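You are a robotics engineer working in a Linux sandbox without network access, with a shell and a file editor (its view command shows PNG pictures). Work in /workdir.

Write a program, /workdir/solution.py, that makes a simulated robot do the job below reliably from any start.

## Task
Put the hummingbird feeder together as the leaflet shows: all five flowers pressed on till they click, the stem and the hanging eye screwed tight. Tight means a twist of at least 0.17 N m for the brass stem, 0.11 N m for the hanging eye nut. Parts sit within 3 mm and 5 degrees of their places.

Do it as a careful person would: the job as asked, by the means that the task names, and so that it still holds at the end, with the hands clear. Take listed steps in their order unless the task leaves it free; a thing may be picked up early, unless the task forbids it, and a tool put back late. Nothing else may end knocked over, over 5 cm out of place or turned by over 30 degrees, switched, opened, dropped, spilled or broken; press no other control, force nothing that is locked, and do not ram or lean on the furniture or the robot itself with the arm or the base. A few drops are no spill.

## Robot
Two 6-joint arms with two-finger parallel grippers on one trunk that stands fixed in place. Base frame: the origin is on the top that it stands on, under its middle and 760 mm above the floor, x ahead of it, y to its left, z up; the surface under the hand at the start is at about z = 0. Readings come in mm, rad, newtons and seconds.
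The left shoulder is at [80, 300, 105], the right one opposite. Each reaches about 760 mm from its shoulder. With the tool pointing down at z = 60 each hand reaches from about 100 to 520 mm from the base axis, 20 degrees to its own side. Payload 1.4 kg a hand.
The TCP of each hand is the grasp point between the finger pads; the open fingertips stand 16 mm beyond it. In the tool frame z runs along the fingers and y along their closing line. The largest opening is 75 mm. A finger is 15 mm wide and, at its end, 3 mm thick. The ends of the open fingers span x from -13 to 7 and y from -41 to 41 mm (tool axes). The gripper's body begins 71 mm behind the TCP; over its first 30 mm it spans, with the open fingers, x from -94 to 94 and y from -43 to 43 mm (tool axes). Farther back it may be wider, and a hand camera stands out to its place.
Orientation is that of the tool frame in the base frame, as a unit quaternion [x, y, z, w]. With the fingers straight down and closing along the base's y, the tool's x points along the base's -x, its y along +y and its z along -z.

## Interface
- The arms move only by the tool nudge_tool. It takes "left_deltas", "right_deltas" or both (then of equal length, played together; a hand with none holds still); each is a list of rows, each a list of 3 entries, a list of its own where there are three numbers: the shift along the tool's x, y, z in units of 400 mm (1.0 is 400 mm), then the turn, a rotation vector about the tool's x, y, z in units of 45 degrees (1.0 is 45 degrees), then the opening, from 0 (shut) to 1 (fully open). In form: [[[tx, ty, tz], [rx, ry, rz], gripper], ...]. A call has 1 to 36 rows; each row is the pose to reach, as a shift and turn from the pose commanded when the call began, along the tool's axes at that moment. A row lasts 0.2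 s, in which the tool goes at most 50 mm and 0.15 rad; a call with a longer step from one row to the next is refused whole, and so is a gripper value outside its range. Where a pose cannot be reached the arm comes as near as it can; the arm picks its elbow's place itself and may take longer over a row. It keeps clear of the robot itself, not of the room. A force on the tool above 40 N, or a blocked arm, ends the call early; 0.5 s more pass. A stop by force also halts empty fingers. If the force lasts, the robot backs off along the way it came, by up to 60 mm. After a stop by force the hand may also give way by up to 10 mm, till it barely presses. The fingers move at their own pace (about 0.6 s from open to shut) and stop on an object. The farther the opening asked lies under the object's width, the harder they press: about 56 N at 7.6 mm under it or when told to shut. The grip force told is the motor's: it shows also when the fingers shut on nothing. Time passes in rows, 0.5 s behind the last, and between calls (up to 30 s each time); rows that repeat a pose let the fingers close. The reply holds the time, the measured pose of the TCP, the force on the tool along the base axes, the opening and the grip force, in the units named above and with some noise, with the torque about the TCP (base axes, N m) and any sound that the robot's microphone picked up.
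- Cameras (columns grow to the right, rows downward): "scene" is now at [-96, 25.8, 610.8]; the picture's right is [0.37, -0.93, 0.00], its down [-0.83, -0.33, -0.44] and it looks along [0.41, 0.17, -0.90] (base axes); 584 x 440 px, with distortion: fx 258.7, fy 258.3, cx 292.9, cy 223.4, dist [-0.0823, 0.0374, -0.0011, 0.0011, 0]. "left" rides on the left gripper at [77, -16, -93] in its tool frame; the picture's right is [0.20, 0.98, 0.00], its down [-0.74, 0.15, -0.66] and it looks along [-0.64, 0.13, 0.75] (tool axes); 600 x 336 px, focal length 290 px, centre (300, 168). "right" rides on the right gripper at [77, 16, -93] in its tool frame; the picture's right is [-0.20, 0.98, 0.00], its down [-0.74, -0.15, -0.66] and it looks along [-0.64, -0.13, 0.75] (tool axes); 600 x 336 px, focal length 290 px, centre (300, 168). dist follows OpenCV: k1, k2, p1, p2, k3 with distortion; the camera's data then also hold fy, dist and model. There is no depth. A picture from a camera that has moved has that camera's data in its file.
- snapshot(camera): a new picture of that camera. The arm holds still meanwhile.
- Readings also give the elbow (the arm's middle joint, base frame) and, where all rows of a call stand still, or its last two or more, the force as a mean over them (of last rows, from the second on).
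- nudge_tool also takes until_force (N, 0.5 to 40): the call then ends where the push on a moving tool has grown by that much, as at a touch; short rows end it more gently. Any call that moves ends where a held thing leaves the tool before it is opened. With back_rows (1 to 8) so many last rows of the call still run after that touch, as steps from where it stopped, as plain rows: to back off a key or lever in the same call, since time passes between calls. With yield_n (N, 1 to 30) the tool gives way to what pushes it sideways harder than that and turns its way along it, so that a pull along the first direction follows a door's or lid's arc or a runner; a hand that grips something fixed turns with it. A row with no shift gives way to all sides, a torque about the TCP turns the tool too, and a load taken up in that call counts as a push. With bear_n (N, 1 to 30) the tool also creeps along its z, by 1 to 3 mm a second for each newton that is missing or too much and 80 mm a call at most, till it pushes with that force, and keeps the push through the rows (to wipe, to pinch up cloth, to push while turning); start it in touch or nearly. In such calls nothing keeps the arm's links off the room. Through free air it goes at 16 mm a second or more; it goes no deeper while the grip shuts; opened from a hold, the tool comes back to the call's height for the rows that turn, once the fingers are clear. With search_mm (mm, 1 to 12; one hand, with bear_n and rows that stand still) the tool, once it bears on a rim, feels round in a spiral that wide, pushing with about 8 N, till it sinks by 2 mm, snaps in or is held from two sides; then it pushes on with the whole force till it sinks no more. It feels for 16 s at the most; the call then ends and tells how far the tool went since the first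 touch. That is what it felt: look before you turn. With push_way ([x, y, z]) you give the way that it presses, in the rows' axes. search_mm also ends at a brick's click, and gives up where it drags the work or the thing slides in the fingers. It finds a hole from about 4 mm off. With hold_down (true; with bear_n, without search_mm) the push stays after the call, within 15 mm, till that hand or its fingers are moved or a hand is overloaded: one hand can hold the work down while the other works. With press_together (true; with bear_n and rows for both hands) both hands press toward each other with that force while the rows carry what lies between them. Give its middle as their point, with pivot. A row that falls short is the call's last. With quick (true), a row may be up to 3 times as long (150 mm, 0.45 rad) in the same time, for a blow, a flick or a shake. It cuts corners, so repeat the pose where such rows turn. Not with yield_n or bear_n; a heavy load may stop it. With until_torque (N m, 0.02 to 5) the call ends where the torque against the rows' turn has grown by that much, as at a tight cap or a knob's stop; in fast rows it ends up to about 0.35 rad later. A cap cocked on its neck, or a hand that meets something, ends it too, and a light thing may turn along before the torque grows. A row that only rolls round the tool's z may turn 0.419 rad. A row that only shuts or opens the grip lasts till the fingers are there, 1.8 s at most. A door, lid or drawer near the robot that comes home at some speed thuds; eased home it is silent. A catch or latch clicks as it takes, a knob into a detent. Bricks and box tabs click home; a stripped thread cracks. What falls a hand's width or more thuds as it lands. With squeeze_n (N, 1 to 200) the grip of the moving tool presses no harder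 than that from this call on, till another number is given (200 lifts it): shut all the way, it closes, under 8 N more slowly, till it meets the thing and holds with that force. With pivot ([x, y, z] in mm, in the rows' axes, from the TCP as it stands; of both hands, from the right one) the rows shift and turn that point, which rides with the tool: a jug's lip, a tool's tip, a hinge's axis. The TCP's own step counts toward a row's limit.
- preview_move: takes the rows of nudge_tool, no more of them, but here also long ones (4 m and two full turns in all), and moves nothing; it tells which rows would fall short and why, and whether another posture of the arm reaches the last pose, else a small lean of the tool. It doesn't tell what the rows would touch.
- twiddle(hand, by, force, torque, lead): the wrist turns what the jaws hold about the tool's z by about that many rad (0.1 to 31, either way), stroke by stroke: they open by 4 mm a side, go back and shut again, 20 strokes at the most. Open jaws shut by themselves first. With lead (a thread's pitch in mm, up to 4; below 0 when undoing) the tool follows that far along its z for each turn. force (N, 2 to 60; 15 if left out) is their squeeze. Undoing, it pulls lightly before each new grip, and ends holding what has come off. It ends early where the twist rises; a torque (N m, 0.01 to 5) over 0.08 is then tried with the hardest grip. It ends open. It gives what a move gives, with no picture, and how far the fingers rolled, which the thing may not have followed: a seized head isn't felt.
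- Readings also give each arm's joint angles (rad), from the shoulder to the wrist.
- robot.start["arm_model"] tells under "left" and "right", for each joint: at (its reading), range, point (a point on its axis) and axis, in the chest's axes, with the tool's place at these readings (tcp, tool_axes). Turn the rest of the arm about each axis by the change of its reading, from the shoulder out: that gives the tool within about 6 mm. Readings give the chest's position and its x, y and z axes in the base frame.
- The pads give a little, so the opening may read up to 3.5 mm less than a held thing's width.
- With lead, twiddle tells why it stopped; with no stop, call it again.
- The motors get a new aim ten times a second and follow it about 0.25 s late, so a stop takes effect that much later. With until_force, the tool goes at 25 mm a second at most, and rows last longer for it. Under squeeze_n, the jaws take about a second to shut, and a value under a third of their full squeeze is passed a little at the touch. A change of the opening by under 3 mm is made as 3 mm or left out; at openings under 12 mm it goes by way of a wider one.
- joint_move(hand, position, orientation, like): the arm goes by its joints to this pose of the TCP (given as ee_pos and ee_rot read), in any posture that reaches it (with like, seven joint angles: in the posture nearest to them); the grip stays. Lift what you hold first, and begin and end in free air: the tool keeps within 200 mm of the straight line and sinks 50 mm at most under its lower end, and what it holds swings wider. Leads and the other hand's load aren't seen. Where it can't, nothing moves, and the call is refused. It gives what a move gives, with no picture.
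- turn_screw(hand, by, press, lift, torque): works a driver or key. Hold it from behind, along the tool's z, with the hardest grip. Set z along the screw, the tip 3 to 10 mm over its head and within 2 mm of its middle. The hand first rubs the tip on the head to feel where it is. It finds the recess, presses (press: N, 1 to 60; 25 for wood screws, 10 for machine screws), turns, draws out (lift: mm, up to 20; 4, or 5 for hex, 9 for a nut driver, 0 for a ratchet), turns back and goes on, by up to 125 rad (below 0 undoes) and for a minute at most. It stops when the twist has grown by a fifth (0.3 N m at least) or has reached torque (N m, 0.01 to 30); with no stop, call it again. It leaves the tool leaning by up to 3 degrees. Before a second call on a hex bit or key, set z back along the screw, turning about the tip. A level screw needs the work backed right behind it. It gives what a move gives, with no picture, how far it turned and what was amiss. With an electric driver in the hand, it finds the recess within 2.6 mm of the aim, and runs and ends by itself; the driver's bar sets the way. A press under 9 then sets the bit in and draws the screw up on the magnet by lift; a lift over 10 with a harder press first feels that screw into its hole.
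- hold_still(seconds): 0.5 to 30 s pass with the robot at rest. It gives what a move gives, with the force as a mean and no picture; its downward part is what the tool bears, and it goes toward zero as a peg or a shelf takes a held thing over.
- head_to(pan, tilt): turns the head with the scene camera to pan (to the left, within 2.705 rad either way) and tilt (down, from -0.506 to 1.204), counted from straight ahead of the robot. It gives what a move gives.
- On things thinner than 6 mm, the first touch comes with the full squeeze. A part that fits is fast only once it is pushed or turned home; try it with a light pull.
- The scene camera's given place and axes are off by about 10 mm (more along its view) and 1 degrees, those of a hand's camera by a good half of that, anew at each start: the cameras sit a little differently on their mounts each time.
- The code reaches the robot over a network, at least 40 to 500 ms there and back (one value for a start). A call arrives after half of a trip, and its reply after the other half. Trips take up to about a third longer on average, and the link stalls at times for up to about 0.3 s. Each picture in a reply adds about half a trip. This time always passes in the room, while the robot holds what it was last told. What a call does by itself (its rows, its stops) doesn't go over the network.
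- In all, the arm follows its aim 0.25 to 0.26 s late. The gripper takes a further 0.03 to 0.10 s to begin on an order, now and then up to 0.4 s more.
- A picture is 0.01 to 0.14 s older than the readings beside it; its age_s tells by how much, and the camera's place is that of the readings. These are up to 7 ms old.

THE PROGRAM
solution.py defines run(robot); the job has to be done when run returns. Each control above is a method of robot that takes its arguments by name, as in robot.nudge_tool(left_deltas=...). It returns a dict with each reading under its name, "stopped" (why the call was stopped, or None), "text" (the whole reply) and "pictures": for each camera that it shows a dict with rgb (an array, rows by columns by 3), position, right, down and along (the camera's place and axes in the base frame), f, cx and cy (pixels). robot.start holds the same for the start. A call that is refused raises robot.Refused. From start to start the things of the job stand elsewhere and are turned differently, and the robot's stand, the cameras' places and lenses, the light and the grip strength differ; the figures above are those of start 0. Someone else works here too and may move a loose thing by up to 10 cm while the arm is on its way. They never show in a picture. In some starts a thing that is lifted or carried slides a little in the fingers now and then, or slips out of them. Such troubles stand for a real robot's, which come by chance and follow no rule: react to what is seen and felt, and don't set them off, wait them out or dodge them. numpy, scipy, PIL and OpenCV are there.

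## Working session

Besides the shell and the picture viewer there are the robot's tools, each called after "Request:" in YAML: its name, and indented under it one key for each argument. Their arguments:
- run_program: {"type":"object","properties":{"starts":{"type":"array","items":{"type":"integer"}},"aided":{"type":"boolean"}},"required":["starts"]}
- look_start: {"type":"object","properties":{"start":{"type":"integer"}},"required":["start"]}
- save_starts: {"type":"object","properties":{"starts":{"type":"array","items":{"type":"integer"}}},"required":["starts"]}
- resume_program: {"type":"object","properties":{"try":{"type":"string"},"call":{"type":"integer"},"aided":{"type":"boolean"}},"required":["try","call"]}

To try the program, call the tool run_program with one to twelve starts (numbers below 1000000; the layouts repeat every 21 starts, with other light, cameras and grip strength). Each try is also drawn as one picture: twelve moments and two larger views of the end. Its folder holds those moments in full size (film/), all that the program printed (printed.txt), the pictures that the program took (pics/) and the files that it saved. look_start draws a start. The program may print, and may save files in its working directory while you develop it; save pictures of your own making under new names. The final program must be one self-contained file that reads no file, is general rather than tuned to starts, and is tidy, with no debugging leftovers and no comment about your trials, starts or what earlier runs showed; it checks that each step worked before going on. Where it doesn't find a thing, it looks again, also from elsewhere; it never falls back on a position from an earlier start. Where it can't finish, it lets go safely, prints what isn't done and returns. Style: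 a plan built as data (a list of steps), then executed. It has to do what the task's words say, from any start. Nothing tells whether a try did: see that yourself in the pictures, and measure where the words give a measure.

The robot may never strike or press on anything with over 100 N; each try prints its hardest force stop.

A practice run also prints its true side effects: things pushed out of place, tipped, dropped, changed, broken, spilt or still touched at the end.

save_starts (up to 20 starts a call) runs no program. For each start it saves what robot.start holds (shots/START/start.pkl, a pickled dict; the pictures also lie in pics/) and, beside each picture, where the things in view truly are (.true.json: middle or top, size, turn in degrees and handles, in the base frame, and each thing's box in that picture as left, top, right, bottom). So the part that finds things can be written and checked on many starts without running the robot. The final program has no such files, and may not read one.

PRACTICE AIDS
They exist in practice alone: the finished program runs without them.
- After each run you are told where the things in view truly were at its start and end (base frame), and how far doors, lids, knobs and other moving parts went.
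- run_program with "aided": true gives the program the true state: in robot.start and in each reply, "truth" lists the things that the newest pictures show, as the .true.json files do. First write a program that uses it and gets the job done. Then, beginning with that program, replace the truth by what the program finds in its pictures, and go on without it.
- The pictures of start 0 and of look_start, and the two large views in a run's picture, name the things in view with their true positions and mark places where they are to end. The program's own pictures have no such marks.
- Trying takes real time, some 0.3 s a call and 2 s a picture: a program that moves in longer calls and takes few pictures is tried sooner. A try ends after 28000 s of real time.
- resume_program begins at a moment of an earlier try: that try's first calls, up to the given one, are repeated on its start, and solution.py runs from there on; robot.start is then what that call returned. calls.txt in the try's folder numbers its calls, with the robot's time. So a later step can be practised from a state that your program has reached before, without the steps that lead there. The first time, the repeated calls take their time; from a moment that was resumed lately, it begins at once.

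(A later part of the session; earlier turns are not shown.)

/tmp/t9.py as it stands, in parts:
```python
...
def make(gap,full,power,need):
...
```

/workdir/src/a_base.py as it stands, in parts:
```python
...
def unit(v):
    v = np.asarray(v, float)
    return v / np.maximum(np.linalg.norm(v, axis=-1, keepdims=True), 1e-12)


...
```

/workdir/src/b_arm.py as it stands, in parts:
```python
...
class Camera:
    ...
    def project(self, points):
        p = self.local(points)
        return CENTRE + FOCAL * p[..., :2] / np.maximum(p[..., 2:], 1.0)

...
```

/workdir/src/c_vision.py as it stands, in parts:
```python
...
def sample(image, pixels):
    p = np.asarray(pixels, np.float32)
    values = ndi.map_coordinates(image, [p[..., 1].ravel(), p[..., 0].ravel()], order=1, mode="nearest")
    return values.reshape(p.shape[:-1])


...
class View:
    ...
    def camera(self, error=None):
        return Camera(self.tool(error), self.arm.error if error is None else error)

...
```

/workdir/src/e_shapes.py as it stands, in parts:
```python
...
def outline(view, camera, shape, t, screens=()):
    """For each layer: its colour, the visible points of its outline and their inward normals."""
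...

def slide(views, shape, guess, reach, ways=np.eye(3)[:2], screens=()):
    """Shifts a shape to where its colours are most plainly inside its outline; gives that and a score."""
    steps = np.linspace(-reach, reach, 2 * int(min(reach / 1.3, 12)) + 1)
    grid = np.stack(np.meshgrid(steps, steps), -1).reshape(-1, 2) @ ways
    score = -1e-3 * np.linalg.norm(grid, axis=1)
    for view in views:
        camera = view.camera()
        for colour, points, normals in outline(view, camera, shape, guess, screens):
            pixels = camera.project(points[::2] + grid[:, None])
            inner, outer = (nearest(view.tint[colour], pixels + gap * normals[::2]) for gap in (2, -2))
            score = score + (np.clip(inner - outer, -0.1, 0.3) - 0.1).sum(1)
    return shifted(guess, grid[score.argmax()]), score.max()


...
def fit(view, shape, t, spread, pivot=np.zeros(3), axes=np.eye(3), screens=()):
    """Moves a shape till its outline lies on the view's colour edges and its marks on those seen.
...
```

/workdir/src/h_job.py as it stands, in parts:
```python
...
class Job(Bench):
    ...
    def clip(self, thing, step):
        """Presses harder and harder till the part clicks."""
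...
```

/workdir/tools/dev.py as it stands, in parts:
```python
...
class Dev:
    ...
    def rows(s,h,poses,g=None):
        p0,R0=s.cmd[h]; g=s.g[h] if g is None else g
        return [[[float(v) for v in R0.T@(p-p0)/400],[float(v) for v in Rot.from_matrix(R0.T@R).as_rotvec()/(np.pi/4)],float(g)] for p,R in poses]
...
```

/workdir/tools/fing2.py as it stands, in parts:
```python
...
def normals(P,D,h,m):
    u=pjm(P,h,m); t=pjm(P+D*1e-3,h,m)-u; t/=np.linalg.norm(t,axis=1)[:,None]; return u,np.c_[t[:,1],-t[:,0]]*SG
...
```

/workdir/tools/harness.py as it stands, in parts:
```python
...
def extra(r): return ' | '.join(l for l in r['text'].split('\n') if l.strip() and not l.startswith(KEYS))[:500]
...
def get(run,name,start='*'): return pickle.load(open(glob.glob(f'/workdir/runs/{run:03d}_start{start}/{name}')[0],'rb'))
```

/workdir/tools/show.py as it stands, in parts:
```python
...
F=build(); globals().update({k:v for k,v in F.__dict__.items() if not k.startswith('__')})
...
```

```bash
cd /workdir; cat > /tmp/t10.py <<'EOF'
exec(open('/tmp/t9.py').read().split("for name,fn in")[0])
def make2(gap,full,power,need,mode):
    def colour_edges(view, colour, pixels, normals, reach):
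        t = np.arange(-reach - 3, reach + 3.01, 0.5)
        line = pixels[:, None] + normals[:, None] * t[None, :, None]
        rgb = np.stack([sample(channel, line) for channel in view.channels], -1)
        tint = sample(view.tint[colour], line)
        k=int(gap*2); n=len(t)
        gate=np.clip((tint[:,4+k:n-4+k]-tint[:,4-k:n-4-k])/full,0,1)
        d=rgb[:, 5:-3] - rgb[:, 3:-5]
        slope = np.linalg.norm(d, axis=2)
        i=np.arange(len(pixels)); best=(slope*gate**power).argmax(1); j=np.clip(best,2,slope.shape[1]-3)
        if mode==0:
            way=unit(rgb[i,j+4+3]-rgb[i,j+4-3])
            w=np.maximum(np.einsum('ntc,nc->nt',d[i[:,None],j[:,None]+np.arange(-2,3)],way),0)**3+1e-9
            at=t[4+j]+0.5*(w@np.arange(-2,3))/w.sum(1)
        elif mode==1:
            way=unit(rgb[i,j+4+4]-rgb[i,j+4-4])
            dd=np.diff(rgb,axis=1)
            w=np.maximum(np.einsum('ntc,nc->nt',dd[i[:,None],j[:,None]+4+np.arange(-4,4)],way),0)**3+1e-9
            at=t[4+j]+0.5*(w@(np.arange(-4,4)+0.5))/w.sum(1)
        elif mode==2:
            w=(slope*gate**power)[i[:,None],j[:,None]+np.arange(-2,3)]**3+1e-9
            at=t[4+j]+0.5*(w@np.arange(-2,3))/w.sum(1)
        return pixels+normals*at[:,None], (np.abs(best-j)<2)&(gate[i,j]*full>need)&(tint[i,j+4+k]>0.3)
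    return colour_edges
for name,fn in [('old',F.colour_edges),('new',make(1.5,0.45,2,0.1))]+[(str(p),make2(*p)) for p in ((1.5,0.45,2,0.1,0),(1.5,0.45,2,0.1,1),(1.5,0.45,2,0.1,2))]:
    F.colour_edges=fn; res=collections.defaultdict(list)
    for key,v,shape,t,a,k in cases:
        f=fit(v,shape,t,*a,**k); c=v.camera(); R=[]
        for col,pts,n in outline(v,c,shape,f.pose,k.get('screens',())):
            e,g=fn(v,col,c.project(pts),n,2); R+=list(((e-c.project(pts))*n).sum(1)[g])
        res[key].append((f.support,np.median(np.abs(R)),np.median(R)))
    print(name,' '.join(f'{k}:{np.mean(r,0)[0]:.2f}/{np.mean(r,0)[1]:.2f}/{np.mean(r,0)[2]:+.2f}' for k,r in sorted(res.items())))
EOF
time python3 /tmp/t10.py
```

```text
old basin far:0.81/0.38/-0.13 basin near:0.77/0.53/-0.39 cover far:0.87/0.43/-0.23 cover near:0.66/0.55/-0.40 cup far:0.82/0.31/+0.02 feeder near:0.65/0.28/-0.13 flower far:0.86/0.18/-0.01 flower near:0.81/0.19/-0.04 nut far:0.82/0.31/+0.02 stem far:0.91/0.31/+0.10 stem near:0.71/0.28/-0.16
new basin far:0.80/0.40/-0.13 basin near:0.78/0.61/-0.42 cover far:0.88/0.48/-0.26 cover near:0.66/0.63/-0.48 cup far:0.84/0.40/+0.02 feeder near:0.87/0.39/-0.23 flower far:0.96/0.26/+0.00 flower near:0.96/0.24/-0.06 nut far:0.85/0.35/+0.02 stem far:0.90/0.34/+0.11 stem near:0.73/0.34/-0.18
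(1.5, 0.45, 2, 0.1, 0) basin far:0.80/0.40/-0.13 basin near:0.78/0.60/-0.43 cover far:0.87/0.50/-0.26 cover near:0.66/0.63/-0.47 cup far:0.83/0.38/+0.02 feeder near:0.87/0.40/-0.24 flower far:0.96/0.28/-0.00 flower near:0.96/0.24/-0.06 nut far:0.85/0.36/-0.00 stem far:0.90/0.34/+0.10 stem near:0.74/0.34/-0.17
(1.5, 0.45, 2, 0.1, 1) basin far:0.80/0.40/-0.14 basin near:0.77/0.63/-0.44 cover far:0.89/0.45/-0.26 cover near:0.68/0.62/-0.47 cup far:0.83/0.38/+0.01 feeder near:0.88/0.37/-0.20 flower far:0.96/0.23/+0.00 flower near:0.96/0.23/-0.06 nut far:0.84/0.34/+0.02 stem far:0.89/0.34/+0.12 stem near:0.75/0.34/-0.16
(1.5, 0.45, 2, 0.1, 2) basin far:0.81/0.40/-0.13 basin near:0.77/0.57/-0.37 cover far:0.87/0.47/-0.32 cover near:0.65/0.64/-0.48 cup far:0.85/0.37/+0.04 feeder near:0.81/0.46/-0.33 flower far:0.94/0.29/-0.01 flower near:0.96/0.26/-0.08 nut far:0.87/0.33/+0.04 stem far:0.91/0.32/+0.11 stem near:0.71/0.30/-0.08
real	0m28.217s
user	0m27.700s
sys	0m0.562s
```

```bash
cd /workdir; python3 - <<'EOF'
s=open('src/e_shapes.py').read()
a=s.index('def colour_edges'); b=s.index('def slide')
s=s[:a]+'''def colour_edges(view, colour, pixels, normals, reach):
    """Where the colour sets in along each normal, and whether it does so clearly."""
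    t = np.arange(-reach - 3, reach + 3.01, 0.5)
    line = pixels[:, None] + normals[:, None] * t[None, :, None]
    rgb, tint = np.stack([sample(channel, line) for channel in view.channels], -1), sample(view.tint[colour], line)
    rise = tint[:, 7:-1] - tint[:, 1:-7]
    best = (np.linalg.norm(rgb[:, 5:-3] - rgb[:, 3:-5], axis=2) * np.clip(rise / 0.45, 0, 1) ** 2).argmax(1)
    i, k = np.arange(len(pixels)), np.clip(best, 2, rise.shape[1] - 3)
    around = rgb[i[:, None], k[:, None] + np.arange(9)]
    steps = np.einsum("ntc,nc->nt", np.diff(around, axis=1), unit(around[:, -1] - around[:, 0]))
    weight = np.maximum(steps, 0) ** 3 + 1e-9
    at = t[k] + weight @ np.arange(0.25, 4, 0.5) / weight.sum(1)
    return pixels + normals * at[:, None], (np.abs(best - k) < 2) & (rise[i, k] > 0.1) & (tint[i, k + 7] > 0.3)


'''+s[b:]
open('src/e_shapes.py','w').write(s)
EOF
cat > /tmp/t11.py <<'EOF'
exec(open('/tmp/t9.py').read().split("for name,fn in")[0])
res=collections.defaultdict(list); fn=F.colour_edges
for key,v,shape,t,a,k in cases:
    f=fit(v,shape,t,*a,**k); c=v.camera(); R=[]
    for col,pts,n in outline(v,c,shape,f.pose,k.get('screens',())):
        e,g=fn(v,col,c.project(pts),n,2); R+=list(((e-c.project(pts))*n).sum(1)[g])
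    res[key].append((f.support,np.median(np.abs(R)),np.median(R)))
print(' '.join(f'{k}:{np.mean(r,0)[0]:.2f}/{np.mean(r,0)[1]:.2f}/{np.mean(r,0)[2]:+.2f}' for k,r in sorted(res.items())))
EOF
python3 /tmp/t11.py
```

```text
basin far:0.80/0.40/-0.14 basin near:0.77/0.63/-0.44 cover far:0.89/0.45/-0.26 cover near:0.68/0.62/-0.47 cup far:0.83/0.38/+0.01 feeder near:0.88/0.37/-0.20 flower far:0.96/0.23/+0.00 flower near:0.96/0.23/-0.06 nut far:0.84/0.34/+0.02 stem far:0.89/0.34/+0.12 stem near:0.75/0.34/-0.16
```

Request:
run_program:
  starts: [7,2]
  aided: true

```text
start 7: the program ran to its end; ended at 2038 s after 932 calls; force stops 0; side effects: none; picture: runs/030_start7/film.png
truly, at the start (base frame, mm): feeder basin middle [344.0, -86.0, 35.0], turned -89.0 degrees; feeder cover middle [321.0, 417.0, 15.0], turned -97.0 degrees; ant moat cup middle [400.0, 237.0, 18.0], turned -90.0 degrees; yellow flower port middle [268.0, 262.0, 13.0], turned 0.0 degrees; yellow flower port middle [268.0, 201.0, 13.0], turned 0.0 degrees; yellow flower port middle [268.0, 140.0, 13.0], turned 0.0 degrees; yellow flower port middle [328.0, 262.0, 13.0], turned 0.0 degrees; yellow flower port middle [328.0, 201.0, 13.0], turned 0.0 degrees; brass stem middle [400.0, 142.0, 53.0], turned 0.0 degrees; hanging eye nut middle [330.0, 140.0, 24.0], turned 0.0 degrees; cup of rice middle [340.0, -330.0, 26.0], turned 0.0 degrees; tray of feeder parts middle [340.0, 202.0, 8.0], turned -90.0 degrees; cream jug middle [500.0, -420.0, 73.0], turned -160.0 degrees; hummingbird feeder leaflet middle [589.0, 190.0, 133.0], turned -97.0 degrees; walnut middle [298.0, -459.0, 23.0], turned -150.0 degrees; walnut middle [334.0, -480.0, 23.0], turned 90.0 degrees
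truly, at the end (base frame, mm): feeder cover middle [204.0, -60.0, 43.0], turned -113.0 degrees; ant moat cup middle [203.0, -61.0, 132.0], turned -162.0 degrees; yellow flower port middle [155.0, -72.0, 49.0], turned 172.0 degrees; yellow flower port middle [238.0, -22.0, 49.0], turned -30.0 degrees; yellow flower port middle [178.0, -16.0, 49.0], turned -8.0 degrees; yellow flower port middle [251.0, -80.0, 49.0], turned -30.0 degrees; yellow flower port middle [329.0, 197.0, 13.0], turned 0.0 degrees; brass stem middle [204.0, -60.0, 107.0], turned -3.0 degrees; hanging eye nut middle [204.0, -60.0, 166.0], turned -43.0 degrees; cup of rice middle [340.0, -330.0, 26.0], turned 0.0 degrees; cream jug middle [500.0, -420.0, 73.0], turned -160.0 degrees; walnut middle [298.0, -459.0, 23.0], turned -150.0 degrees; walnut middle [334.0, -480.0, 23.0], turned 90.0 degrees; nut bowl middle [310.0, -480.0, 21.0], turned 0.0 degrees; walnut middle [298.0, -501.0, 23.0], turned -30.0 degrees; juice glass middle [592.0, -120.0, 54.0], turned -90.0 degrees
truly, parts that move: wire bail turns from 0 (shut) to 115 (open) degrees: 0 at the start, 0 to 0 on the way, 0 at the end
201 do>inspect
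Trouble while trying to press flower 3 on till it clicks: the flower is not seen in its place
291 survey
Trouble while trying to press flower 3 on till it clicks: the feeder is not found
489 do>set_on>fetch>pick
Trouble while trying to slide the ant moat cup onto the stem: the cup is not where it was
579 survey
Trouble while trying to slide the ant moat cup onto the stem: the cup is not found
665 do>set_on>fetch>pick
Trouble while trying to screw the hanging eye tight: the fingers do not get down beside the nut
753 survey
Trouble while trying to screw the hanging eye tight: the nut is not found
The feeder is put together.
real 3479 s

start 2: the program ran to its end; ended at 1434 s after 594 calls; force stops 0; side effects: none; picture: runs/030_start2/film.png
truly, at the start (base frame, mm): feeder basin middle [336.0, -116.0, 35.0], turned 100.0 degrees; feeder cover middle [293.0, 447.0, 15.0], turned 165.0 degrees; ant moat cup middle [394.0, 275.0, 18.0], turned -64.0 degrees; yellow flower port middle [268.0, 262.0, 13.0], turned 0.0 degrees; yellow flower port middle [268.0, 201.0, 13.0], turned 0.0 degrees; yellow flower port middle [268.0, 140.0, 13.0], turned 0.0 degrees; yellow flower port middle [322.0, 275.0, 13.0], turned 50.0 degrees; yellow flower port middle [328.0, 201.0, 13.0], turned 0.0 degrees; brass stem middle [395.0, 172.0, 15.0], turned -120.0 degrees; hanging eye nut middle [401.0, 115.0, 16.0], turned -96.0 degrees; cup of rice middle [340.0, -330.0, 26.0], turned 0.0 degrees; tray of feeder parts middle [340.0, 202.0, 8.0], turned -90.0 degrees; cream jug middle [500.0, -420.0, 73.0], turned -160.0 degrees; hummingbird feeder leaflet middle [594.0, 208.0, 133.0], turned -88.0 degrees; walnut middle [334.0, -480.0, 23.0], turned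 90.0 degrees; nut bowl middle [310.0, -480.0, 21.0], turned 0.0 degrees
truly, at the end (base frame, mm): feeder basin middle [180.0, 0.0, 35.0], turned 92.0 degrees; feeder cover middle [397.0, 405.0, 15.0], turned 142.0 degrees; ant moat cup middle [394.0, 275.0, 18.0], turned -64.0 degrees; yellow flower port middle [268.0, 262.0, 13.0], turned 0.0 degrees; yellow flower port middle [268.0, 201.0, 13.0], turned 0.0 degrees; yellow flower port middle [268.0, 140.0, 13.0], turned 0.0 degrees; yellow flower port middle [322.0, 275.0, 13.0], turned 50.0 degrees; yellow flower port middle [328.0, 201.0, 13.0], turned 0.0 degrees; brass stem middle [395.0, 172.0, 15.0], turned -120.0 degrees; hanging eye nut middle [401.0, 115.0, 16.0], turned -96.0 degrees; cup of rice middle [340.0, -330.0, 26.0], turned 0.0 degrees; cream jug middle [500.0, -420.0, 73.0], turned -160.0 degrees; glass water bottle middle [385.0, 615.0, 153.0], turned 20.0 degrees; walnut middle [298.0, -459.0, 23.0], turned -150.0 degrees; walnut middle [334.0, -480.0, 23.0], turned 90.0 degrees; nut bowl middle [310.0, -480.0, 21.0], turned 0.0 degrees
truly, parts that move: wire bail turns from 0 (shut) to 115 (open) degrees: 0 at the start, 0 to 0 on the way, 0 at the end
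118 do>set_on>sight_held
122 do>set_on>align_cover>sight_held
Trouble while trying to lay the cover on the basin: the cover is not seen in the fingers
282 do>set_on
Trouble while trying to lay the cover on the basin: the cover does not go on
324 do>set_on>fetch>pick
Trouble while trying to lay the cover on the basin: the cover is not where it was
474 do>set_on>sight_held
476 do>set_on
Trouble while trying to lay the cover on the basin: the cover does not go on
584 do>set_on>align_cover
Trouble while trying to lay the cover on the basin: the feeder is not where it was
Not done: lay the cover on the basin; press flower 1 on till it clicks; press flower 2 on till it clicks; press flower 3 on till it clicks; press flower 4 on till it clicks; press flower 5 on till it clicks; screw the brass stem tight; slide the ant moat cup onto the stem; screw the hanging eye tight
real 2009 s
```

```bash
cd /workdir; cut -c1-230 runs/030_start7/dev.txt | grep -v "held grip" | head -230 | tail -190
```

```text
[111] lower cover True height 30.4 (entry 69.0 rest 28.0) off [-0.59  1.49] F [0.4, -1.2, 5.9]
[112]   fit sight_held cover s0.62 [185.4 -16.8  31.1] lean 1.2 yaw -61 marks d2d1 | cover[184, -21, 43]t0y-152
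[112]   fit sight_feeder basin s0.00 [184.9 -20.4   0. ] lean 0.0 yaw -20 marks  | basin[184, -20, 35]t0y-111
[112] SEATED cover [-3.16  1.8   3.11]
[117]   fit sight_feeder feeder s0.77 [184.  -17.7   3.1] lean 1.1 yaw -62 marks d2d1d3d0d4 | basin[184, -20, 35]t0y-111
[117]   fit inspect cover s0.60 [184.  -16.9  31.1] lean 0.0 yaw -62 marks d2d1d3d0d4 | cover[184, -21, 43]t0y-152
[117] DONE lay the cover on the basin t 263.4 real 325 cover[184, -21, 43]t0y-152 basin[184, -20, 35]t0y-111
[119]   fit pick flower s0.96 [329.1 267.4   4. ] lean 0.0 yaw 0 marks e0 | 
[124] picked flower az 8 w 31.2 grip [1.1 0.  8.8]
[126]   fit sight_held flower s1.00 [208.7 -63.1  82.3] lean 3.1 yaw -70 marks e0 | 
[126]   fit sight_feeder feeder s0.64 [185.6 -17.9   3.6] lean 1.4 yaw -61 marks d1d0d4 | basin[184, -20, 35]t0y-111
[128]   fit sight_held flower s0.99 [208.2 -59.3  60.3] lean 0.1 yaw -70 marks e0 | 
[128]   fit sight_feeder feeder s0.71 [184.8 -18.4   3. ] lean 2.2 yaw -62 marks d1d4 | basin[184, -20, 35]t0y-111
[130]   home miss [ 0.3  -0.08  1.09] bias [0.08 0.47] calls 2
[133] lower flower True height 41.9 (entry 48.5 rest 41.0) off [0. 0.] F [-1.1, 1.3, 4.3]
[134]   fit sight_held flower s1.00 [208.4 -60.7  46.2] lean 0.4 yaw -70 marks e0 | 
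[134]   fit sight_feeder feeder s0.74 [183.6 -16.4   3.9] lean 1.2 yaw -62 marks d1 | basin[184, -20, 35]t0y-111
[134] SEATED flower [0.53 0.6  0.49]
[138]    text heard: snap
[138] fast flower push 20 F [0.2, 0.5, 19.4]
[143]   fit sight_feeder feeder s0.96 [183.8 -17.8   4. ] lean 1.8 yaw -62 marks d1d4e0 | basin[184, -20, 35]t0y-111
[143]   fit inspect flower s0.94 [208.  -61.1  45.4] lean 0.0 yaw -68 marks e0 | 
[143] DONE press flower 1 on till it clicks t 305.6 real 396 port[268, 262, 13]t0y0 port[268, 201, 13]t0y0 port[268, 140, 13]t0y0 port[208, -65, 49]t0y-69 port[328, 201, 13]t0y0 basin[184, -20, 35]t0y-111
[145]   fit pick flower s0.96 [269.7 205.9   4. ] lean 0.0 yaw 0 marks e0 | 
[150] picked flower az 25 w 31.2 grip [-1.9  0.   6.7]
[152]   fit sight_held flower s0.99 [232.8  -6.7  80.6] lean 2.7 yaw -70 marks e0 | 
[152]   fit sight_feeder feeder s0.88 [184.4 -17.4   3.7] lean 1.8 yaw -62 marks d1e0 | basin[184, -20, 35]t0y-111
[154]   fit sight_held flower s0.96 [234.3  -5.8  56.9] lean 0.2 yaw -70 marks e0 | 
[154]   fit sight_feeder feeder s0.85 [185.2 -17.4   3.3] lean 1.6 yaw -62 marks  | basin[184, -20, 35]t0y-111
[158]   home miss [ 0.05 -0.54  2.16] bias [-0.74  1.14] calls 4
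[161] lower flower True height 42.7 (entry 48.5 rest 41.0) off [0. 0.] F [0.5, -2.1, 4.8]
[162]   fit sight_held flower s0.97 [234.4  -5.8  45.3] lean 0.4 yaw -69 marks e0 | 
[162]   fit sight_feeder feeder s0.83 [184.8 -17.3   2.6] lean 1.4 yaw -62 marks  | basin[184, -20, 35]t0y-111
[162] SEATED flower [-1.55 -0.33  2.19]
[165]    text heard: snap
[165] fast flower push 16 F [-1.0, -0.1, 16.9]
[170]   fit sight_feeder feeder s0.87 [185.8 -16.6   3.5] lean 1.3 yaw -61 marks e1 | basin[184, -20, 35]t0y-111
[170]   fit inspect flower s0.87 [236.   -5.9  43.3] lean 0.0 yaw -69 marks e0 | 
[170] DONE press flower 2 on till it clicks t 349.1 real 471 port[268, 262, 13]t0y0 port[233, -11, 49]t0y-69 port[268, 140, 13]t0y0 port[207, -65, 49]t0y-69 port[328, 201, 13]t0y0 basin[184, -20, 35]t0y-111
[172]   fit pick flower s0.98 [269.1 267.3   4. ] lean 0.0 yaw 0 marks e0 | 
[177] picked flower az 10 w 31.2 grip [-0.9  0.   7.9]
[179]   fit sight_held flower s0.84 [192.   35.8  79.5] lean 2.9 yaw -69 marks e0 | 
[179]   fit sight_feeder feeder s0.77 [185.2 -17.9   2.9] lean 1.5 yaw -61 marks d2 | basin[184, -20, 35]t0y-111
[181]   fit sight_held flower s0.95 [189.7  35.   55.7] lean 0.3 yaw -70 marks e0 | 
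[181]   fit sight_feeder feeder s0.89 [184.6 -17.    3.8] lean 0.9 yaw -61 marks  | basin[184, -20, 35]t0y-111
[185]   home miss [ 0.55 -0.34  0.68] bias [-1.66  0.66] calls 4
[188] lower flower True height 42.6 (entry 48.5 rest 41.0) off [0. 0.] F [1.0, 0.4, 5.5]
[189]   fit sight_held flower s0.99 [189.8  35.9  45. ] lean 0.2 yaw -69 marks e0 | 
[189]   fit sight_feeder feeder s0.83 [183.5 -16.6   3.1] lean 0.9 yaw -61 marks  | basin[184, -20, 35]t0y-111
[189] SEATED flower [-1.2   0.23  1.69]
[192]    text heard: snap
[192] fast flower push 16 F [1.2, -0.5, 15.3]
[194]    text heard: pop, thud
[197]   fit sight_feeder feeder s0.12 [190.6 -26.9  -0.8] lean 0.1 yaw -65 marks d0e1 | basin[201, -59, 35]t0y-57
[199]   fit sight_feeder feeder s0.03 [183.1 -25.5   5.6] lean 0.0 yaw -57 marks d4 | basin[201, -59, 35]t0y-57
[201]   fit sight_feeder feeder s0.13 [188.  -29.7  -2. ] lean 0.0 yaw -62 marks  | basin[201, -59, 35]t0y-57
[201] TROUBLE the flower is not seen in its place in do>inspect | taken
[291] TROUBLE the feeder is not found in survey | taken
[323]   fit sight_feeder feeder s0.47 [200.5 -57.    3.7] lean 1.8 yaw -97 marks d4 | basin[201, -59, 35]t0y-57
[323] survey flower[270, 144, 4]l0; cup[403, 243, 4]l0; nut[333, 144, 4]l0; stem[404, 147, 4]l0; flower[160, 105, 4]l0 err [-0.28  0.52 -0.77  1.05 -2.52  2.26  0.86 -0.99  3.27  0.41 -0.2  -0.06]
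[325]   fit sight_feeder feeder s0.59 [203.6 -55.9   4.4] lean 1.2 yaw -96 marks d3d0e2e1 | basin[201, -59, 35]t0y-57
[325]   fit inspect flower s0.89 [238.1 -17.   43.4] lean 0.0 yaw -91 marks e0 | 
[325] DONE press flower 3 on till it clicks t 630.4 real 784 port[158, 100, 9]t0y177 port[235, -22, 49]t0y-31 port[268, 140, 13]t0y0 port[247, -80, 49]t0y-31 port[328, 201, 13]t0y0 basin[201, -59, 35]t0y-57
[327]   fit pick flower s0.95 [269.8 144.1   4. ] lean 0.0 yaw 1 marks e0 | 
[332] picked flower az -23 w 31.2 grip [-0.2  0.   8.2]
[334]   fit sight_held flower s0.90 [178.1  -9.7  80.4] lean 3.7 yaw -10 marks e0 | 
[334]   fit sight_feeder feeder s0.75 [202.6 -57.2   3.7] lean 1.3 yaw -96 marks d3d4e2 | basin[201, -59, 35]t0y-57
[336]   fit sight_held flower s0.98 [176.9 -10.2  56.5] lean 0.3 yaw -10 marks e0 | 
[336]   fit sight_feeder feeder s0.70 [202.7 -56.6   4. ] lean 1.3 yaw -96 marks d4e2 | basin[201, -59, 35]t0y-57
[339]   home miss [-0.38 -0.1  -0.06] bias [-0.27  0.45] calls 3
[342] lower flower True height 43.1 (entry 48.5 rest 41.0) off [0. 0.] F [0.7, -0.9, 6.0]
[343]   fit sight_held flower s0.99 [176.5 -10.1  46. ] lean 0.2 yaw -11 marks e0 | 
[343]   fit sight_feeder feeder s0.67 [202.3 -56.3   3.3] lean 1.0 yaw -97 marks d4 | basin[201, -59, 35]t0y-57
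[343] SEATED flower [-1.29 -0.53  2.26]
[346]    text heard: snap
[346] fast flower push 16 F [-0.5, 3.4, 14.8]
[351]   fit sight_feeder feeder s0.71 [205.2 -57.3   3.5] lean 1.3 yaw -94 marks d4d0e2e3e1 | basin[203, -60, 35]t0y-57
[351]   fit inspect flower s0.80 [178.8 -12.6  42.7] lean 0.0 yaw -8 marks e0 | 
[351] DONE press flower 4 on till it clicks t 669.5 real 850 port[158, 100, 9]t0y177 port[236, -21, 49]t0y-30 port[176, -16, 49]t0y-8 port[250, -80, 49]t0y-30 port[328, 201, 13]t0y0 basin[203, -60, 35]t0y-57
[353]   fit pick flower s0.97 [158.2 105.2   4. ] lean 0.0 yaw -2 marks e0 | 
[358] picked flower az 0 w 31.2 grip [-0.8 -0.   8. ]
[360]   fit sight_held flower s0.97 [154.8 -68.9  77. ] lean 3.4 yaw -10 marks e0 | 
[360]   fit sight_feeder feeder s0.63 [204.3 -56.4   4. ] lean 1.0 yaw -94 marks d4e1e3e2 | basin[203, -60, 35]t0y-57
[362]   fit sight_held flower s0.99 [153.8 -65.9  60.1] lean 0.3 yaw -10 marks e0 | 
[362]   fit sight_feeder feeder s0.62 [204.  -56.7   4.5] lean 1.3 yaw -94 marks e1e3e2 | basin[203, -60, 35]t0y-57
[366]   home miss [ 0.86  0.46 -3.27] bias [-0.54  0.34] calls 4
[369] lower flower True height 41.9 (entry 48.5 rest 41.0) off [0. 0.] F [1.7, -2.1, 6.0]
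[370]   fit sight_held flower s0.99 [153.5 -66.5  46.6] lean 0.2 yaw -10 marks e0 | 
[370]   fit sight_feeder feeder s0.59 [203.6 -56.3   3.8] lean 1.1 yaw -95 marks e1e2e3 | basin[203, -60, 35]t0y-57
[370] SEATED flower [-0.64 -0.52  1.28]
[373]    text heard: snap
[373] fast flower push 16 F [0.1, 0.1, 18.1]
[378]   fit sight_feeder feeder s0.65 [205.2 -55.9   4.4] lean 1.2 yaw -95 marks d0e3e1e2e4 | basin[203, -60, 35]t0y-57
[378]   fit inspect flower s0.86 [156.2 -66.8  45.2] lean 0.0 yaw -9 marks e0 | 
[378] DONE press flower 5 on till it clicks t 710.6 real 923 port[154, -71, 49]t0y172 port[237, -21, 49]t0y-30 port[177, -16, 49]t0y-8 port[250, -79, 49]t0y-30 port[328, 201, 13]t0y0 basin[203, -60, 35]t0y-57
[380]   fit pick stem s0.92 [402.7 147.4   4. ] lean 0.0 yaw 0 marks  | stem[400, 142, 53]t0y0
[385] picked stem az -0 w 20.5 grip [-0.3  0.   8.9]
[387]   fit sight_held stem s0.68 [205.5 -53.6  78.4] lean 1.0 yaw 6 marks  | stem[202, -59, 123]t2y6
[387]   fit sight_feeder feeder s0.55 [205.1 -56.6   4.8] lean 1.1 yaw -95 marks d0e2e1 | basin[203, -60, 35]t0y-57
[389]   home miss [ 0.04 -0.35 -0.54] bias [-0.43  0.38] calls 2
[392] lower stem True height 65.2 (entry 69.0 rest 65.0) off [0. 0.] F [0.3, 0.7, 0.5]
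[393]   fit sight_held stem s0.68 [205.3 -55.8  69.9] lean 1.0 yaw 6 marks  | stem[202, -60, 115]t0y6
[393]   fit sight_feeder feeder s0.58 [205.  -56.4   4.3] lean 0.9 yaw -95 marks d0e3e2 | basin[202, -59, 35]t0y-57
[393] SEATED stem [-0.05 -0.39  0.61]
[399]   regrip w 20.5 miss [ 1.7 -0.1  4.3] before: twist 0.06 az -80
[405]   regrip w 20.5 miss [ 1.  -0.4  3.1] before: twist 0.05 az -80
[411]   regrip w 20.5 miss [ 1.1 -0.5  4.6] before: twist 0.04 az -80
[417]   regrip w 20.5 miss [ 1.2 -0.3  4.2] before: twist 0.06 az -80
[423]   regrip w 20.5 miss [ 1.8 -0.4  3.3] before: twist 0.07 az -80
[429]   regrip w 20.5 miss [ 1.2 -0.7  3.7] before: twist 0.09 az -80
[435]   regrip w 20.5 miss [ 1.6 -0.4  3.1] before: twist 0.07 az -80
[441]   regrip w 20.5 miss [ 1.2 -0.7  4.2] before: twist 0.06 az -80
[447]   regrip w 20.5 miss [ 1.8 -0.2  3.2] before: twist 0.03 az -80
[453]   regrip w 20.1 miss [ 1.1 -0.8  4.1] before: twist 0.07 az -80
[459]   regrip w 20.5 miss [ 1.3 -0.6  3.9] before: twist 0.06 az -80
[465]   regrip w 20.9 miss [ 1.3 -0.3  3.8] before: twist 0.02 az -80
[471]   regrip w 20.5 miss [ 1.2 -0.5  4.3] before: twist 0.07 az -80
[473]    text stopped in row 25 (left hand): the torque grew by the amount asked; the commanded pose is now the measured one
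[477]   regrip w 20.5 miss [ 0.4 -0.6 -0.7] before: twist -0.01 az -38
[480]   twist 0.32 M 0.31 az 11.1
[481]   twist 0.45 M 0.46 az 8.6
[482] tighten True
[482] fast stem push 14 F [-2.7, 3.8, 9.5]
[487]   fit sight_feeder feeder s0.64 [205.4 -57.3   4.8] lean 0.9 yaw -95 marks d0e2e1e4 | basin[204, -60, 35]t0y-57
[487]   fit inspect stem s0.58 [205.6 -55.5  62.8] lean 0.0 yaw 7 marks  | stem[204, -60, 107]t0y0
[487] DONE screw the brass stem tight t 1074.5 real 1920 stem[204, -60, 107]t0y0 basin[204, -60, 35]t0y-57
[489]   fit pick cup s0.00 [394.8 230.3   4. ] lean 0.0 yaw 0 marks  | cup[324, 270, 18]t0y-90
[489] TROUBLE the cup is not where it was in do>set_on>fetch>pick | taken
[579] TROUBLE the cup is not found in survey | taken
[638]   fit sight_feeder feeder s0.69 [206.6 -57.1   4.5] lean 0.9 yaw -95 marks d0e3e4 | basin[204, -60, 35]t0y-57
[638] survey nut[334, 143, 0]l0; cup[326, 275, 4]l0 err [-0.28  0.52 -0.77  1.05 -2.52  2.26  0.86 -0.99  3.27  0.41 -0.2  -0.06]
[640]   fit pick cup s0.64 [324.6 275.    4. ] lean 0.0 yaw 0 marks  | cup[324, 270, 18]t0y-90
[645] picked cup az 5 w 46.0 grip [-4.3  0.   7.7]
[647]   fit sight_held cup s0.99 [204.1 -55.1 165.6] lean 1.0 yaw -68 marks  | cup[202, -62, 175]t1y-158
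[647]   fit sight_feeder feeder s0.61 [206.3 -57.    4.5] lean 0.9 yaw -94 marks d0e1 | basin[204, -60, 35]t0y-57
[651]   home miss [-1.02 -0.16 -2.35] bias [ 0.5  -0.94] calls 4
[654] lower cup True height 118.1 (entry 156.0 rest 117.5) off [0. 0.] F [1.6, -5.6, 5.7]
[655]   fit sight_held cup s0.76 [206.5 -52.6 122.2] lean 0.5 yaw -68 marks  | cup[204, -59, 132]t0y-158
[655]   fit sight_feeder feeder s0.55 [207.4 -56.5   4. ] lean 0.8 yaw -94 marks d0e1e2e4 | basin[204, -60, 35]t0y-57
[655] SEATED cup [-1.93 -0.02  0.74]
[660]   fit sight_feeder feeder s0.66 [205.5 -57.8   4.4] lean 1.2 yaw -94 marks d0e1 | basin[204, -60, 35]t0y-57
[660]   fit inspect cup s0.85 [205.9 -55.  121.9] lean 0.0 yaw -68 marks  | cup[205, -59, 132]t0y-158
[660] DONE slide the ant moat cup onto the stem t 1396.7 real 2341 cup[205, -59, 132]t0y-158 basin[204, -60, 35]t0y-57
[662]   fit pick nut s0.69 [334.9 145.3   0. ] lean 0.0 yaw 3 marks  | nut[330, 140, 24]t0y0 walnut[298, -459, 23]t0y-150 walnut[334, -480, 23]t0y90
[665] TROUBLE the fingers do not get down beside the nut in do>set_on>fetch>pick | 
[753] TROUBLE the nut is not found in survey | taken
[785]   fit sight_feeder feeder s0.72 [207.8 -56.9   3.7] lean 1.1 yaw -94 marks d0e2e1 | basin[204, -60, 35]t0y-57
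[785] survey nut[334, 141, 4]l0 err [-0.28  0.52 -0.77  1.05 -2.52  2.26  0.86 -0.99  3.27  0.41 -0.2  -0.06]
[787]   fit pick nut s0.89 [333.8 141.8   4. ] lean 0.0 yaw 1 marks  | nut[331, 137, 24]t0y0 walnut[298, -459, 23]t0y-150 walnut[334, -480, 23]t0y90
[792] picked nut az 32 w 23.2 grip [ 1.8 -0.   9.1]
[794]   fit sight_held nut s0.88 [206.7 -54.4 163.6] lean 0.7 yaw -33 marks  | nut[203, -60, 180]t2y-33 walnut[298, -459, 23]t0y-150 walnut[334, -480, 23]t0y90 walnut[298, -501, 23]t0y-30
[794]   fit sight_feeder feeder s0.52 [206.9 -57.3   4.9] lean 1.1 yaw -95 marks d0e2 | basin[204, -60, 35]t0y-57
[796]   fit sight_held nut s0.81 [205.9 -53.2 166.7] lean 0.4 yaw -33 marks  | nut[203, -59, 183]t1y-33 walnut[298, -459, 23]t0y-150 walnut[334, -480, 23]t0y90 walnut[298, -501, 23]t0y-30
[796]   fit sight_feeder feeder s0.55 [207.2 -57.3   4.4] lean 1.0 yaw -95 marks d0e2 | basin[204, -60, 35]t0y-57
[800]   home miss [ 0.78 -0.01 -1.09] bias [0.1  0.28] calls 4
[803] lower nut True height 151.7 (entry 156.0 rest 152.0) off [0. 0.] F [-0.2, 2.3, -0.1]
[804]   fit sight_held nut s0.82 [206.7 -54.8 155.6] lean 0.3 yaw -34 marks  | nut[205, -60, 172]t0y-33 walnut[298, -459, 23]t0y-150 walnut[334, -480, 23]t0y90 walnut[298, -501, 23]t0y-30
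[804]   fit sight_feeder feeder s0.55 [206.1 -57.1   4.3] lean 1.0 yaw -95 marks d0e2 | basin[204, -59, 35]t0y-57
[804] SEATED nut [ 1.    0.17 -0.69]
[810]   regrip w 22.8 miss [ 0.  -1.3  2.6] before: twist 0.02 az -60
[816]   regrip w 22.4 miss [ 0.2 -1.2  2.9] before: twist 0.03 az -60
[822]   regrip w 22.8 miss [-0.5 -1.3  2.5] before: twist 0.06 az -60
[828]   regrip w 23.2 miss [ 0.1 -1.5  2.6] before: twist 0.08 az -60
[834]   regrip w 22.4 miss [-0.1 -1.5  2.2] before: twist 0.06 az -60
[840]   regrip w 22.8 miss [-0.1 -1.2  3.1] before: twist 0.03 az -60
[846]   regrip w 23.2 miss [-0.2 -1.6  3. ] before: twist 0.05 az -60
[852]   regrip w 22.4 miss [-0.4 -1.7  2.7] before: twist 0.04 az -60
[858]   regrip w 22.8 miss [ 0.2 -1.8  2.5] before: twist 0.05 az -60
[864]   regrip w 23.2 miss [-1.1 -1.4  2.6] before: twist 0.05 az -60
[870]   regrip w 22.4 miss [-0.5 -1.9  2.9] before: twist 0.03 az -60
[876]   regrip w 22.8 miss [-0.2 -1.7  3.2] before: twist 0.05 az -60
[882]   regrip w 23.2 miss [-0.3 -1.9  1.9] before: twist 0.07 az -60
[888]   regrip w 22.8 miss [-1.2 -1.4  2.5] before: twist 0.05 az -60
[894]   regrip w 22.8 miss [-0.3 -1.6  2.1] before: twist 0.10 az -59
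[900]   regrip w 23.2 miss [-0.8 -1.7  2.4] before: twist 0.05 az -60
[906]   regrip w 22.8 miss [-0.9 -1.7  2.1] before: twist 0.05 az -60
[912]   regrip w 22.8 miss [-0.9 -1.8  2.4] before: twist 0.10 az -60
[914]    text stopped in row 5 (left hand): the torque grew by the amount asked; the commanded pose is now the measured one
[918]   regrip w 22.4 miss [-0.2 -1.6 -0.5] before: twist -0.04 az 41
[921]   twist 0.16 M 0.12 az -9.4
[922]   twist 0.24 M 0.2 az -11.9
[923]   twist 0.25 M 0.2 az -14.8
[924]   twist 0.31 M 0.3 az -17.5
[925]   twist 0.30 M 0.26 az -20.5
[926]   twist 0.32 M 0.26 az -23.2
[927] tighten True
[927] fast nut push 14 F [-0.2, 4.7, 9.5]
[932]   fit sight_feeder feeder s0.60 [206.  -56.2   5.6] lean 0.7 yaw -95 marks d0 | basin[204, -60, 35]t0y-57
[932]   fit inspect nut s0.73 [207.2 -54.4 150.6] lean 0.0 yaw -42 marks  | nut[204, -60, 166]t0y-43 walnut[298, -459, 23]t0y-150 walnut[334, -480, 23]t0y90 walnut[298, -501, 23]t0y-30
[932] DONE screw the hanging eye tight t 2037.7 real 3479 nut[204, -60, 166]t0y-43 walnut[298, -459, 23]t0y-150 walnut[334, -480, 23]t0y90 walnut[298, -501, 23]t0y-30 basin[204, -60, 35]t0y-57
```

View /workdir/runs/030_start7/film.png

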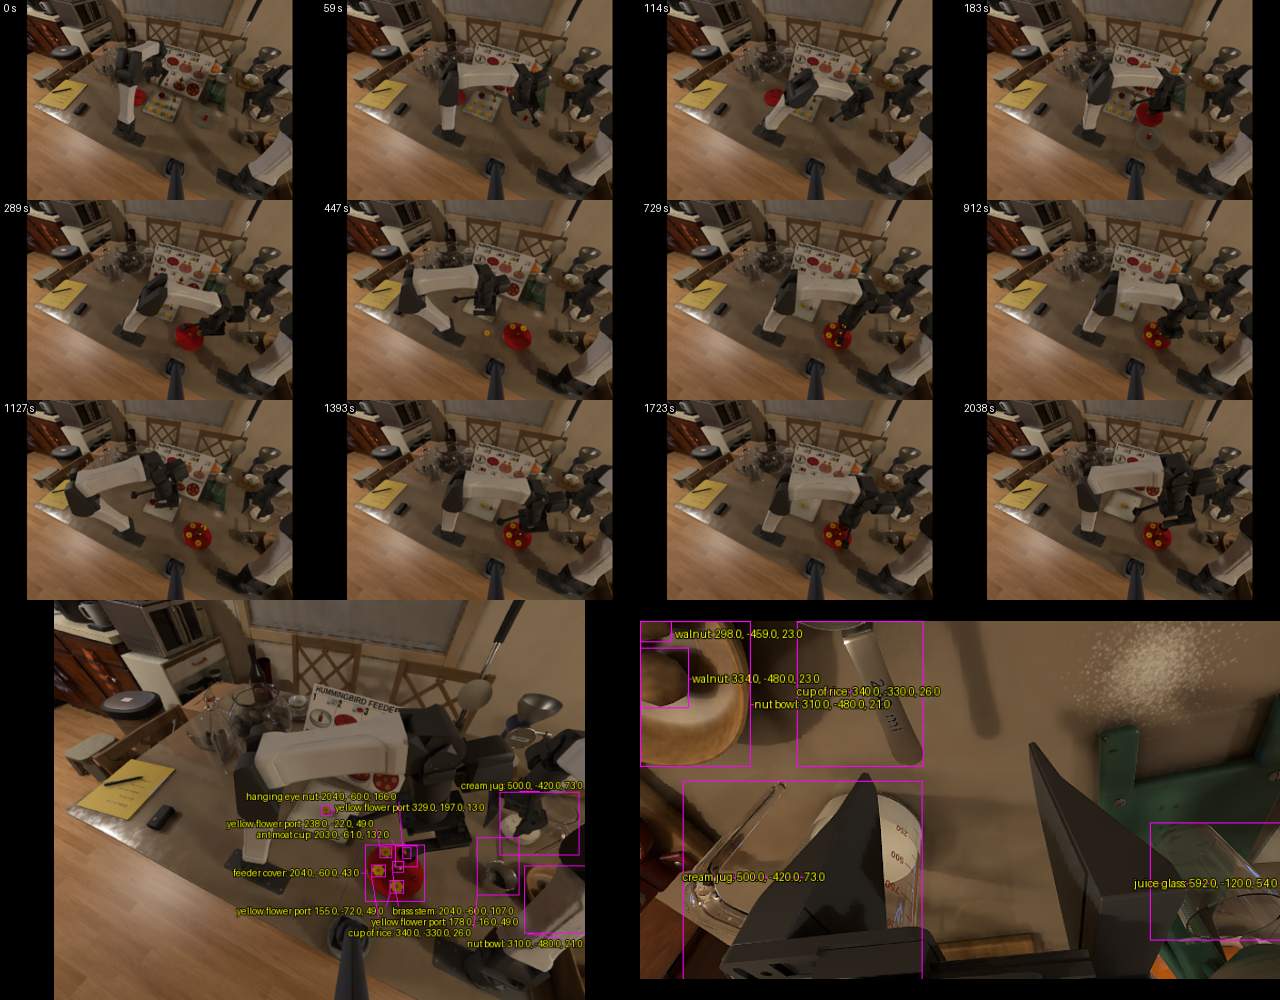

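```bash
cd /workdir; cat > /tmp/l.py <<'EOF'
import sys; sys.path.insert(0,'/workdir/tools')
from harness import *
run,start,a,b=map(int,sys.argv[1:5])
for e in get(run,'log.pkl',start):
    if a<=e['n']<=b:
        r=e['r']; kw={k:v for k,v in e['kw'].items() if k!='left_deltas'}; rows=e['kw'].get('left_deltas')
        print(e['n'],e['name'][:5],kw or '',(len(rows),(np.array(rows[-1][0])*400).round(1),round(rows[-1][2]*75,1)) if rows else '',*( (r['time'],r['left_ee_pos'],'F',r['left_ft_force'],'w',r['left_opening'],r['left_grip_force']) if 'left_ee_pos' in r else ()),extra(r)[:100])
EOF
python3 /tmp/l.py 30 7 186 197; python3 /tmp/l.py 30 7 135 141; cut -c1-200 runs/030_start7/dev.txt | grep -v "held grip" | head -41
```

```text
186 nudge  (7, array([ 2.9, -0.1, 12.1]), 0.0) 378.8 [185.5, 34.0, 67.2] F [1.5, 0.2, 0.7] w 31.2 27.4 
187 nudge  (3, array([3.2, 0.2, 4.5]), 0.0) 380.0 [185.2, 34.4, 65.6] F [0.6, 1.7, 5.1] w 31.2 27.1 
188 nudge  (2, array([0.2, 0. , 1.5]), 0.0) 380.9 [185.2, 34.4, 65.6] F [1.0, 0.4, 5.5] w 31.2 27.1 
189 snaps {'camera': 'left'}  taken
190 nudge  (3, array([5.4, 0.3, 7.4]), 0.0) 382.3 [185.2, 34.1, 64.5] F [1.1, 0.5, 10.6] w 31.2 27.0 
191 nudge  (3, array([4.4, 0.2, 5.9]), 0.0) 383.5 [186.0, 34.7, 63.8] F [-1.5, 1.2, 12.8] w 31.2 27.0 
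192 nudge  (3, array([4.4, 0.2, 5.8]), 0.0) 384.7 [185.0, 34.7, 63.1] F [1.2, -0.5, 15.3] w 31.2 27.9 heard: snap
193 nudge  (7, array([-16.1,  -0.9, -24.4]), 0.0) 386.6 [185.4, 34.2, 64.4] F [2.2, -2.0, 3.7] w 31.2 27.1 
194 nudge  (3, array([0, 0, 0]), 45.0) 388.0 [184.1, 30.8, 62.8] F [0.5, 0.4, 1.1] w 44.8 0.0 heard: pop, thud
195 nudge  (4, array([ -6.2,  -0.4, -26.3]), 45.0) 389.4 [183.4, 34.6, 81.7] F [1.1, -0.5, -2.4] w 44.8 0.2 
196 nudge  (5, array([  7.1,   2.2, -45.4]), 75.0) 391.3 [179.2, 47.7, 126.6] F [-0.2, -0.1, -2.8] w 74.9 0.1 
197 snaps {'camera': 'left'}  taken
135 nudge  (3, array([ 6.3,  0.7, 11.3]), 0.0) 295.7 [203.5, -63.2, 66.6] F [-2.6, 5.8, 8.0] w 31.2 27.4 
136 nudge  (3, array([5. , 0.5, 9. ]), 0.0) 296.9 [203.7, -63.1, 65.6] F [0.0, 2.7, 12.4] w 31.2 27.0 
137 nudge  (3, array([5. , 0.5, 9. ]), 0.0) 298.1 [203.3, -63.0, 65.0] F [-0.9, 4.3, 14.7] w 31.2 27.0 
138 nudge  (3, array([5. , 0.5, 8.9]), 0.0) 299.2 [203.8, -62.4, 63.9] F [0.2, 0.5, 19.4] w 31.2 27.0 heard: snap
139 nudge  (8, array([-21.2,  -2.3, -47. ]), 0.0) 301.4 [203.9, -62.6, 66.3] F [1.1, -0.8, 1.7] w 31.2 27.0 
140 nudge  (3, array([0, 0, 0]), 45.0) 302.6 [204.1, -62.5, 66.2] F [0.4, 0.5, 1.6] w 44.8 0.0 
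141 nudge  (3, array([ -5.8,  -0.5, -26. ]), 45.0) 303.8 [204.1, -62.4, 81.5] F [0.7, 1.1, -3.0] w 44.8 0.0 
[33] survey flower[329, 267, 4]l0; flower[269, 206, 4]l0; flower[269, 267, 4]l0; cup[402, 243, 4]l0; nut[332, 145, 4]l0; flower[270, 144, 4]l0; flower[330, 206, 4]l0; stem[403, 147, 4]l0; cover[322, 4
[35]   fit pick basin s0.75 [349.1 -82.5   1. ] lean 0.0 yaw 0 marks  | basin[344, -86, 35]t0y-89
[40] picked basin az 5 w 23.2 grip [-1.5 -0.   7.3]
[48]   fit sight_feeder basin s0.74 [186.  -19.5   0. ] lean 0.0 yaw -20 marks  | basin[184, -21, 35]t0y-111
[48]   fit inspect basin s0.74 [186.  -19.5   0. ] lean 0.0 yaw -20 marks  | basin[184, -21, 35]t0y-111
[48] DONE stand the basin within reach t 130.0 real 135 basin[184, -21, 35]t0y-111 basin[184, -21, 35]t0y-111
[50]   fit pick cover s0.53 [320.4 422.9   0. ] lean 0.0 yaw -6 marks d3d2d1d4d0 | cover[321, 417, 15]t0y-97
[55] picked cover az -32 w 27.4 grip [0.  0.  8.1]
[58]   fit sight_held cover s0.70 [291.8  22.8  77.9] lean 0.4 yaw -68 marks d2d3d1d0d4 | cover[290, 18, 90]t1y-159
[58]   fit sight_feeder basin s0.75 [184.1 -20.8   0. ] lean 0.0 yaw -20 marks  | basin[184, -21, 35]t0y-111
[61]   fit sight_held cover s0.67 [183.8 -19.5  74.6] lean 0.1 yaw -68 marks d2d1d3d0 | cover[182, -24, 86]t1y-159
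[65]   home miss [ 1.17 -0.49 -1.47] bias [-0.31  0.64] calls 4
[68] lower cover False height 62.7 (entry 69.0 rest 28.0) off [0. 0.] F [0.0, 1.2, 23.2]
[69]   fit sight_held cover s0.60 [182.4 -21.3  62.5] lean 2.5 yaw -69 marks d2d1d3d0 | cover[182, -24, 76]t2y-159
[69]   fit sight_feeder basin s0.00 [184.1 -20.8   0. ] lean 0.0 yaw -20 marks  | basin[184, -21, 35]t0y-111
[69] MISSED cover [-0.13 -1.78 34.46]
[73]   fit sight_held cover s0.64 [290.8  22.2  79.8] lean 0.6 yaw -68 marks d3d2d1d0d4 | cover[289, 17, 92]t1y-159
[73]   fit sight_feeder basin s0.73 [184.4 -20.3   0. ] lean 0.0 yaw -20 marks  | basin[184, -21, 35]t0y-111
[76]   fit sight_held cover s0.72 [183.7 -18.7  69.5] lean 0.2 yaw -66 marks d2d1d3d0 | cover[182, -23, 81]t1y-157
[78]   home miss [-0.28 -0.09  1.58] bias [ 0.14 -0.48] calls 2
[81] lower cover False height 62.0 (entry 69.0 rest 28.0) off [0. 0.] F [0.4, 0.8, 20.9]
[82]   fit sight_held cover s0.65 [183.5 -18.6  62.4] lean 2.3 yaw -66 marks d2d1d0 | cover[183, -23, 76]t3y-156
[82]   fit sight_feeder basin s0.00 [184.4 -20.3   0. ] lean 0.0 yaw -20 marks  | basin[184, -21, 35]t0y-111
[82] MISSED cover [-1.9  -0.12 34.42]
[86]   fit sight_held cover s0.59 [290.3  24.7  80.3] lean 4.6 yaw -66 marks d2d3d1d0 | cover[289, 18, 92]t6y-157
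[86]   fit sight_feeder basin s0.72 [184.5 -20.5   0. ] lean 0.0 yaw -20 marks  | basin[184, -21, 35]t0y-111
[89]   fit sight_held cover s0.62 [183.1 -18.5  74.3] lean 0.2 yaw -64 marks d2d1d0 | cover[182, -23, 85]t1y-154
[93]   home miss [ 0.43 -0.39  1.56] bias [-0.48  0.15] calls 4
[96] lower cover False height 61.5 (entry 69.0 rest 28.0) off [ 0.59 -1.49] F [-1.2, 3.3, 21.1]
[97]   fit sight_held cover s0.69 [183.7 -21.   62.3] lean 4.5 yaw -62 marks d2d1 | cover[183, -26, 76]t5y-152
[97]   fit sight_feeder basin s0.00 [184.5 -20.5   0. ] lean 0.0 yaw -20 marks  | basin[184, -21, 35]t0y-111
[97] MISSED cover [ 0.19 -0.89 34.25]
[101]   fit sight_held cover s0.57 [289.   26.4  80.4] lean 8.0 yaw -62 marks d2d1d3 | cover[288, 19, 93]t9y-153
[101]   fit sight_feeder basin s0.82 [184.9 -20.4   0. ] lean 0.0 yaw -20 marks  | basin[184, -21, 35]t0y-111
[104]   fit sight_held cover s0.67 [184.1 -19.3  73.8] lean 0.6 yaw -60 marks d2d1 | cover[183, -23, 85]t2y-152
[108]   home miss [-0.3  -0.94  0.52] bias [0.01 0.15] calls 4
[111] lower cover True height 30.4 (entry 69.0 rest 28.0) off [-0.59  1.49] F [0.4, -1.2, 5.9]
[112]   fit sight_held cover s0.62 [185.4 -16.8  31.1] lean 1.2 yaw -61 marks d2d1 | cover[184, -21, 43]t0y-152
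[112]   fit sight_feeder basin s0.00 [184.9 -20.4   0. ] lean 0.0 yaw -20 marks  | basin[184, -20, 35]t0y-111
[112] SEATED cover [-3.16  1.8   3.11]
[117]   fit sight_feeder feeder s0.77 [184.  -17.7   3.1] lean 1.1 yaw -62 marks d2d1d3d0d4 | basin[184, -20, 35]t0y-111
```

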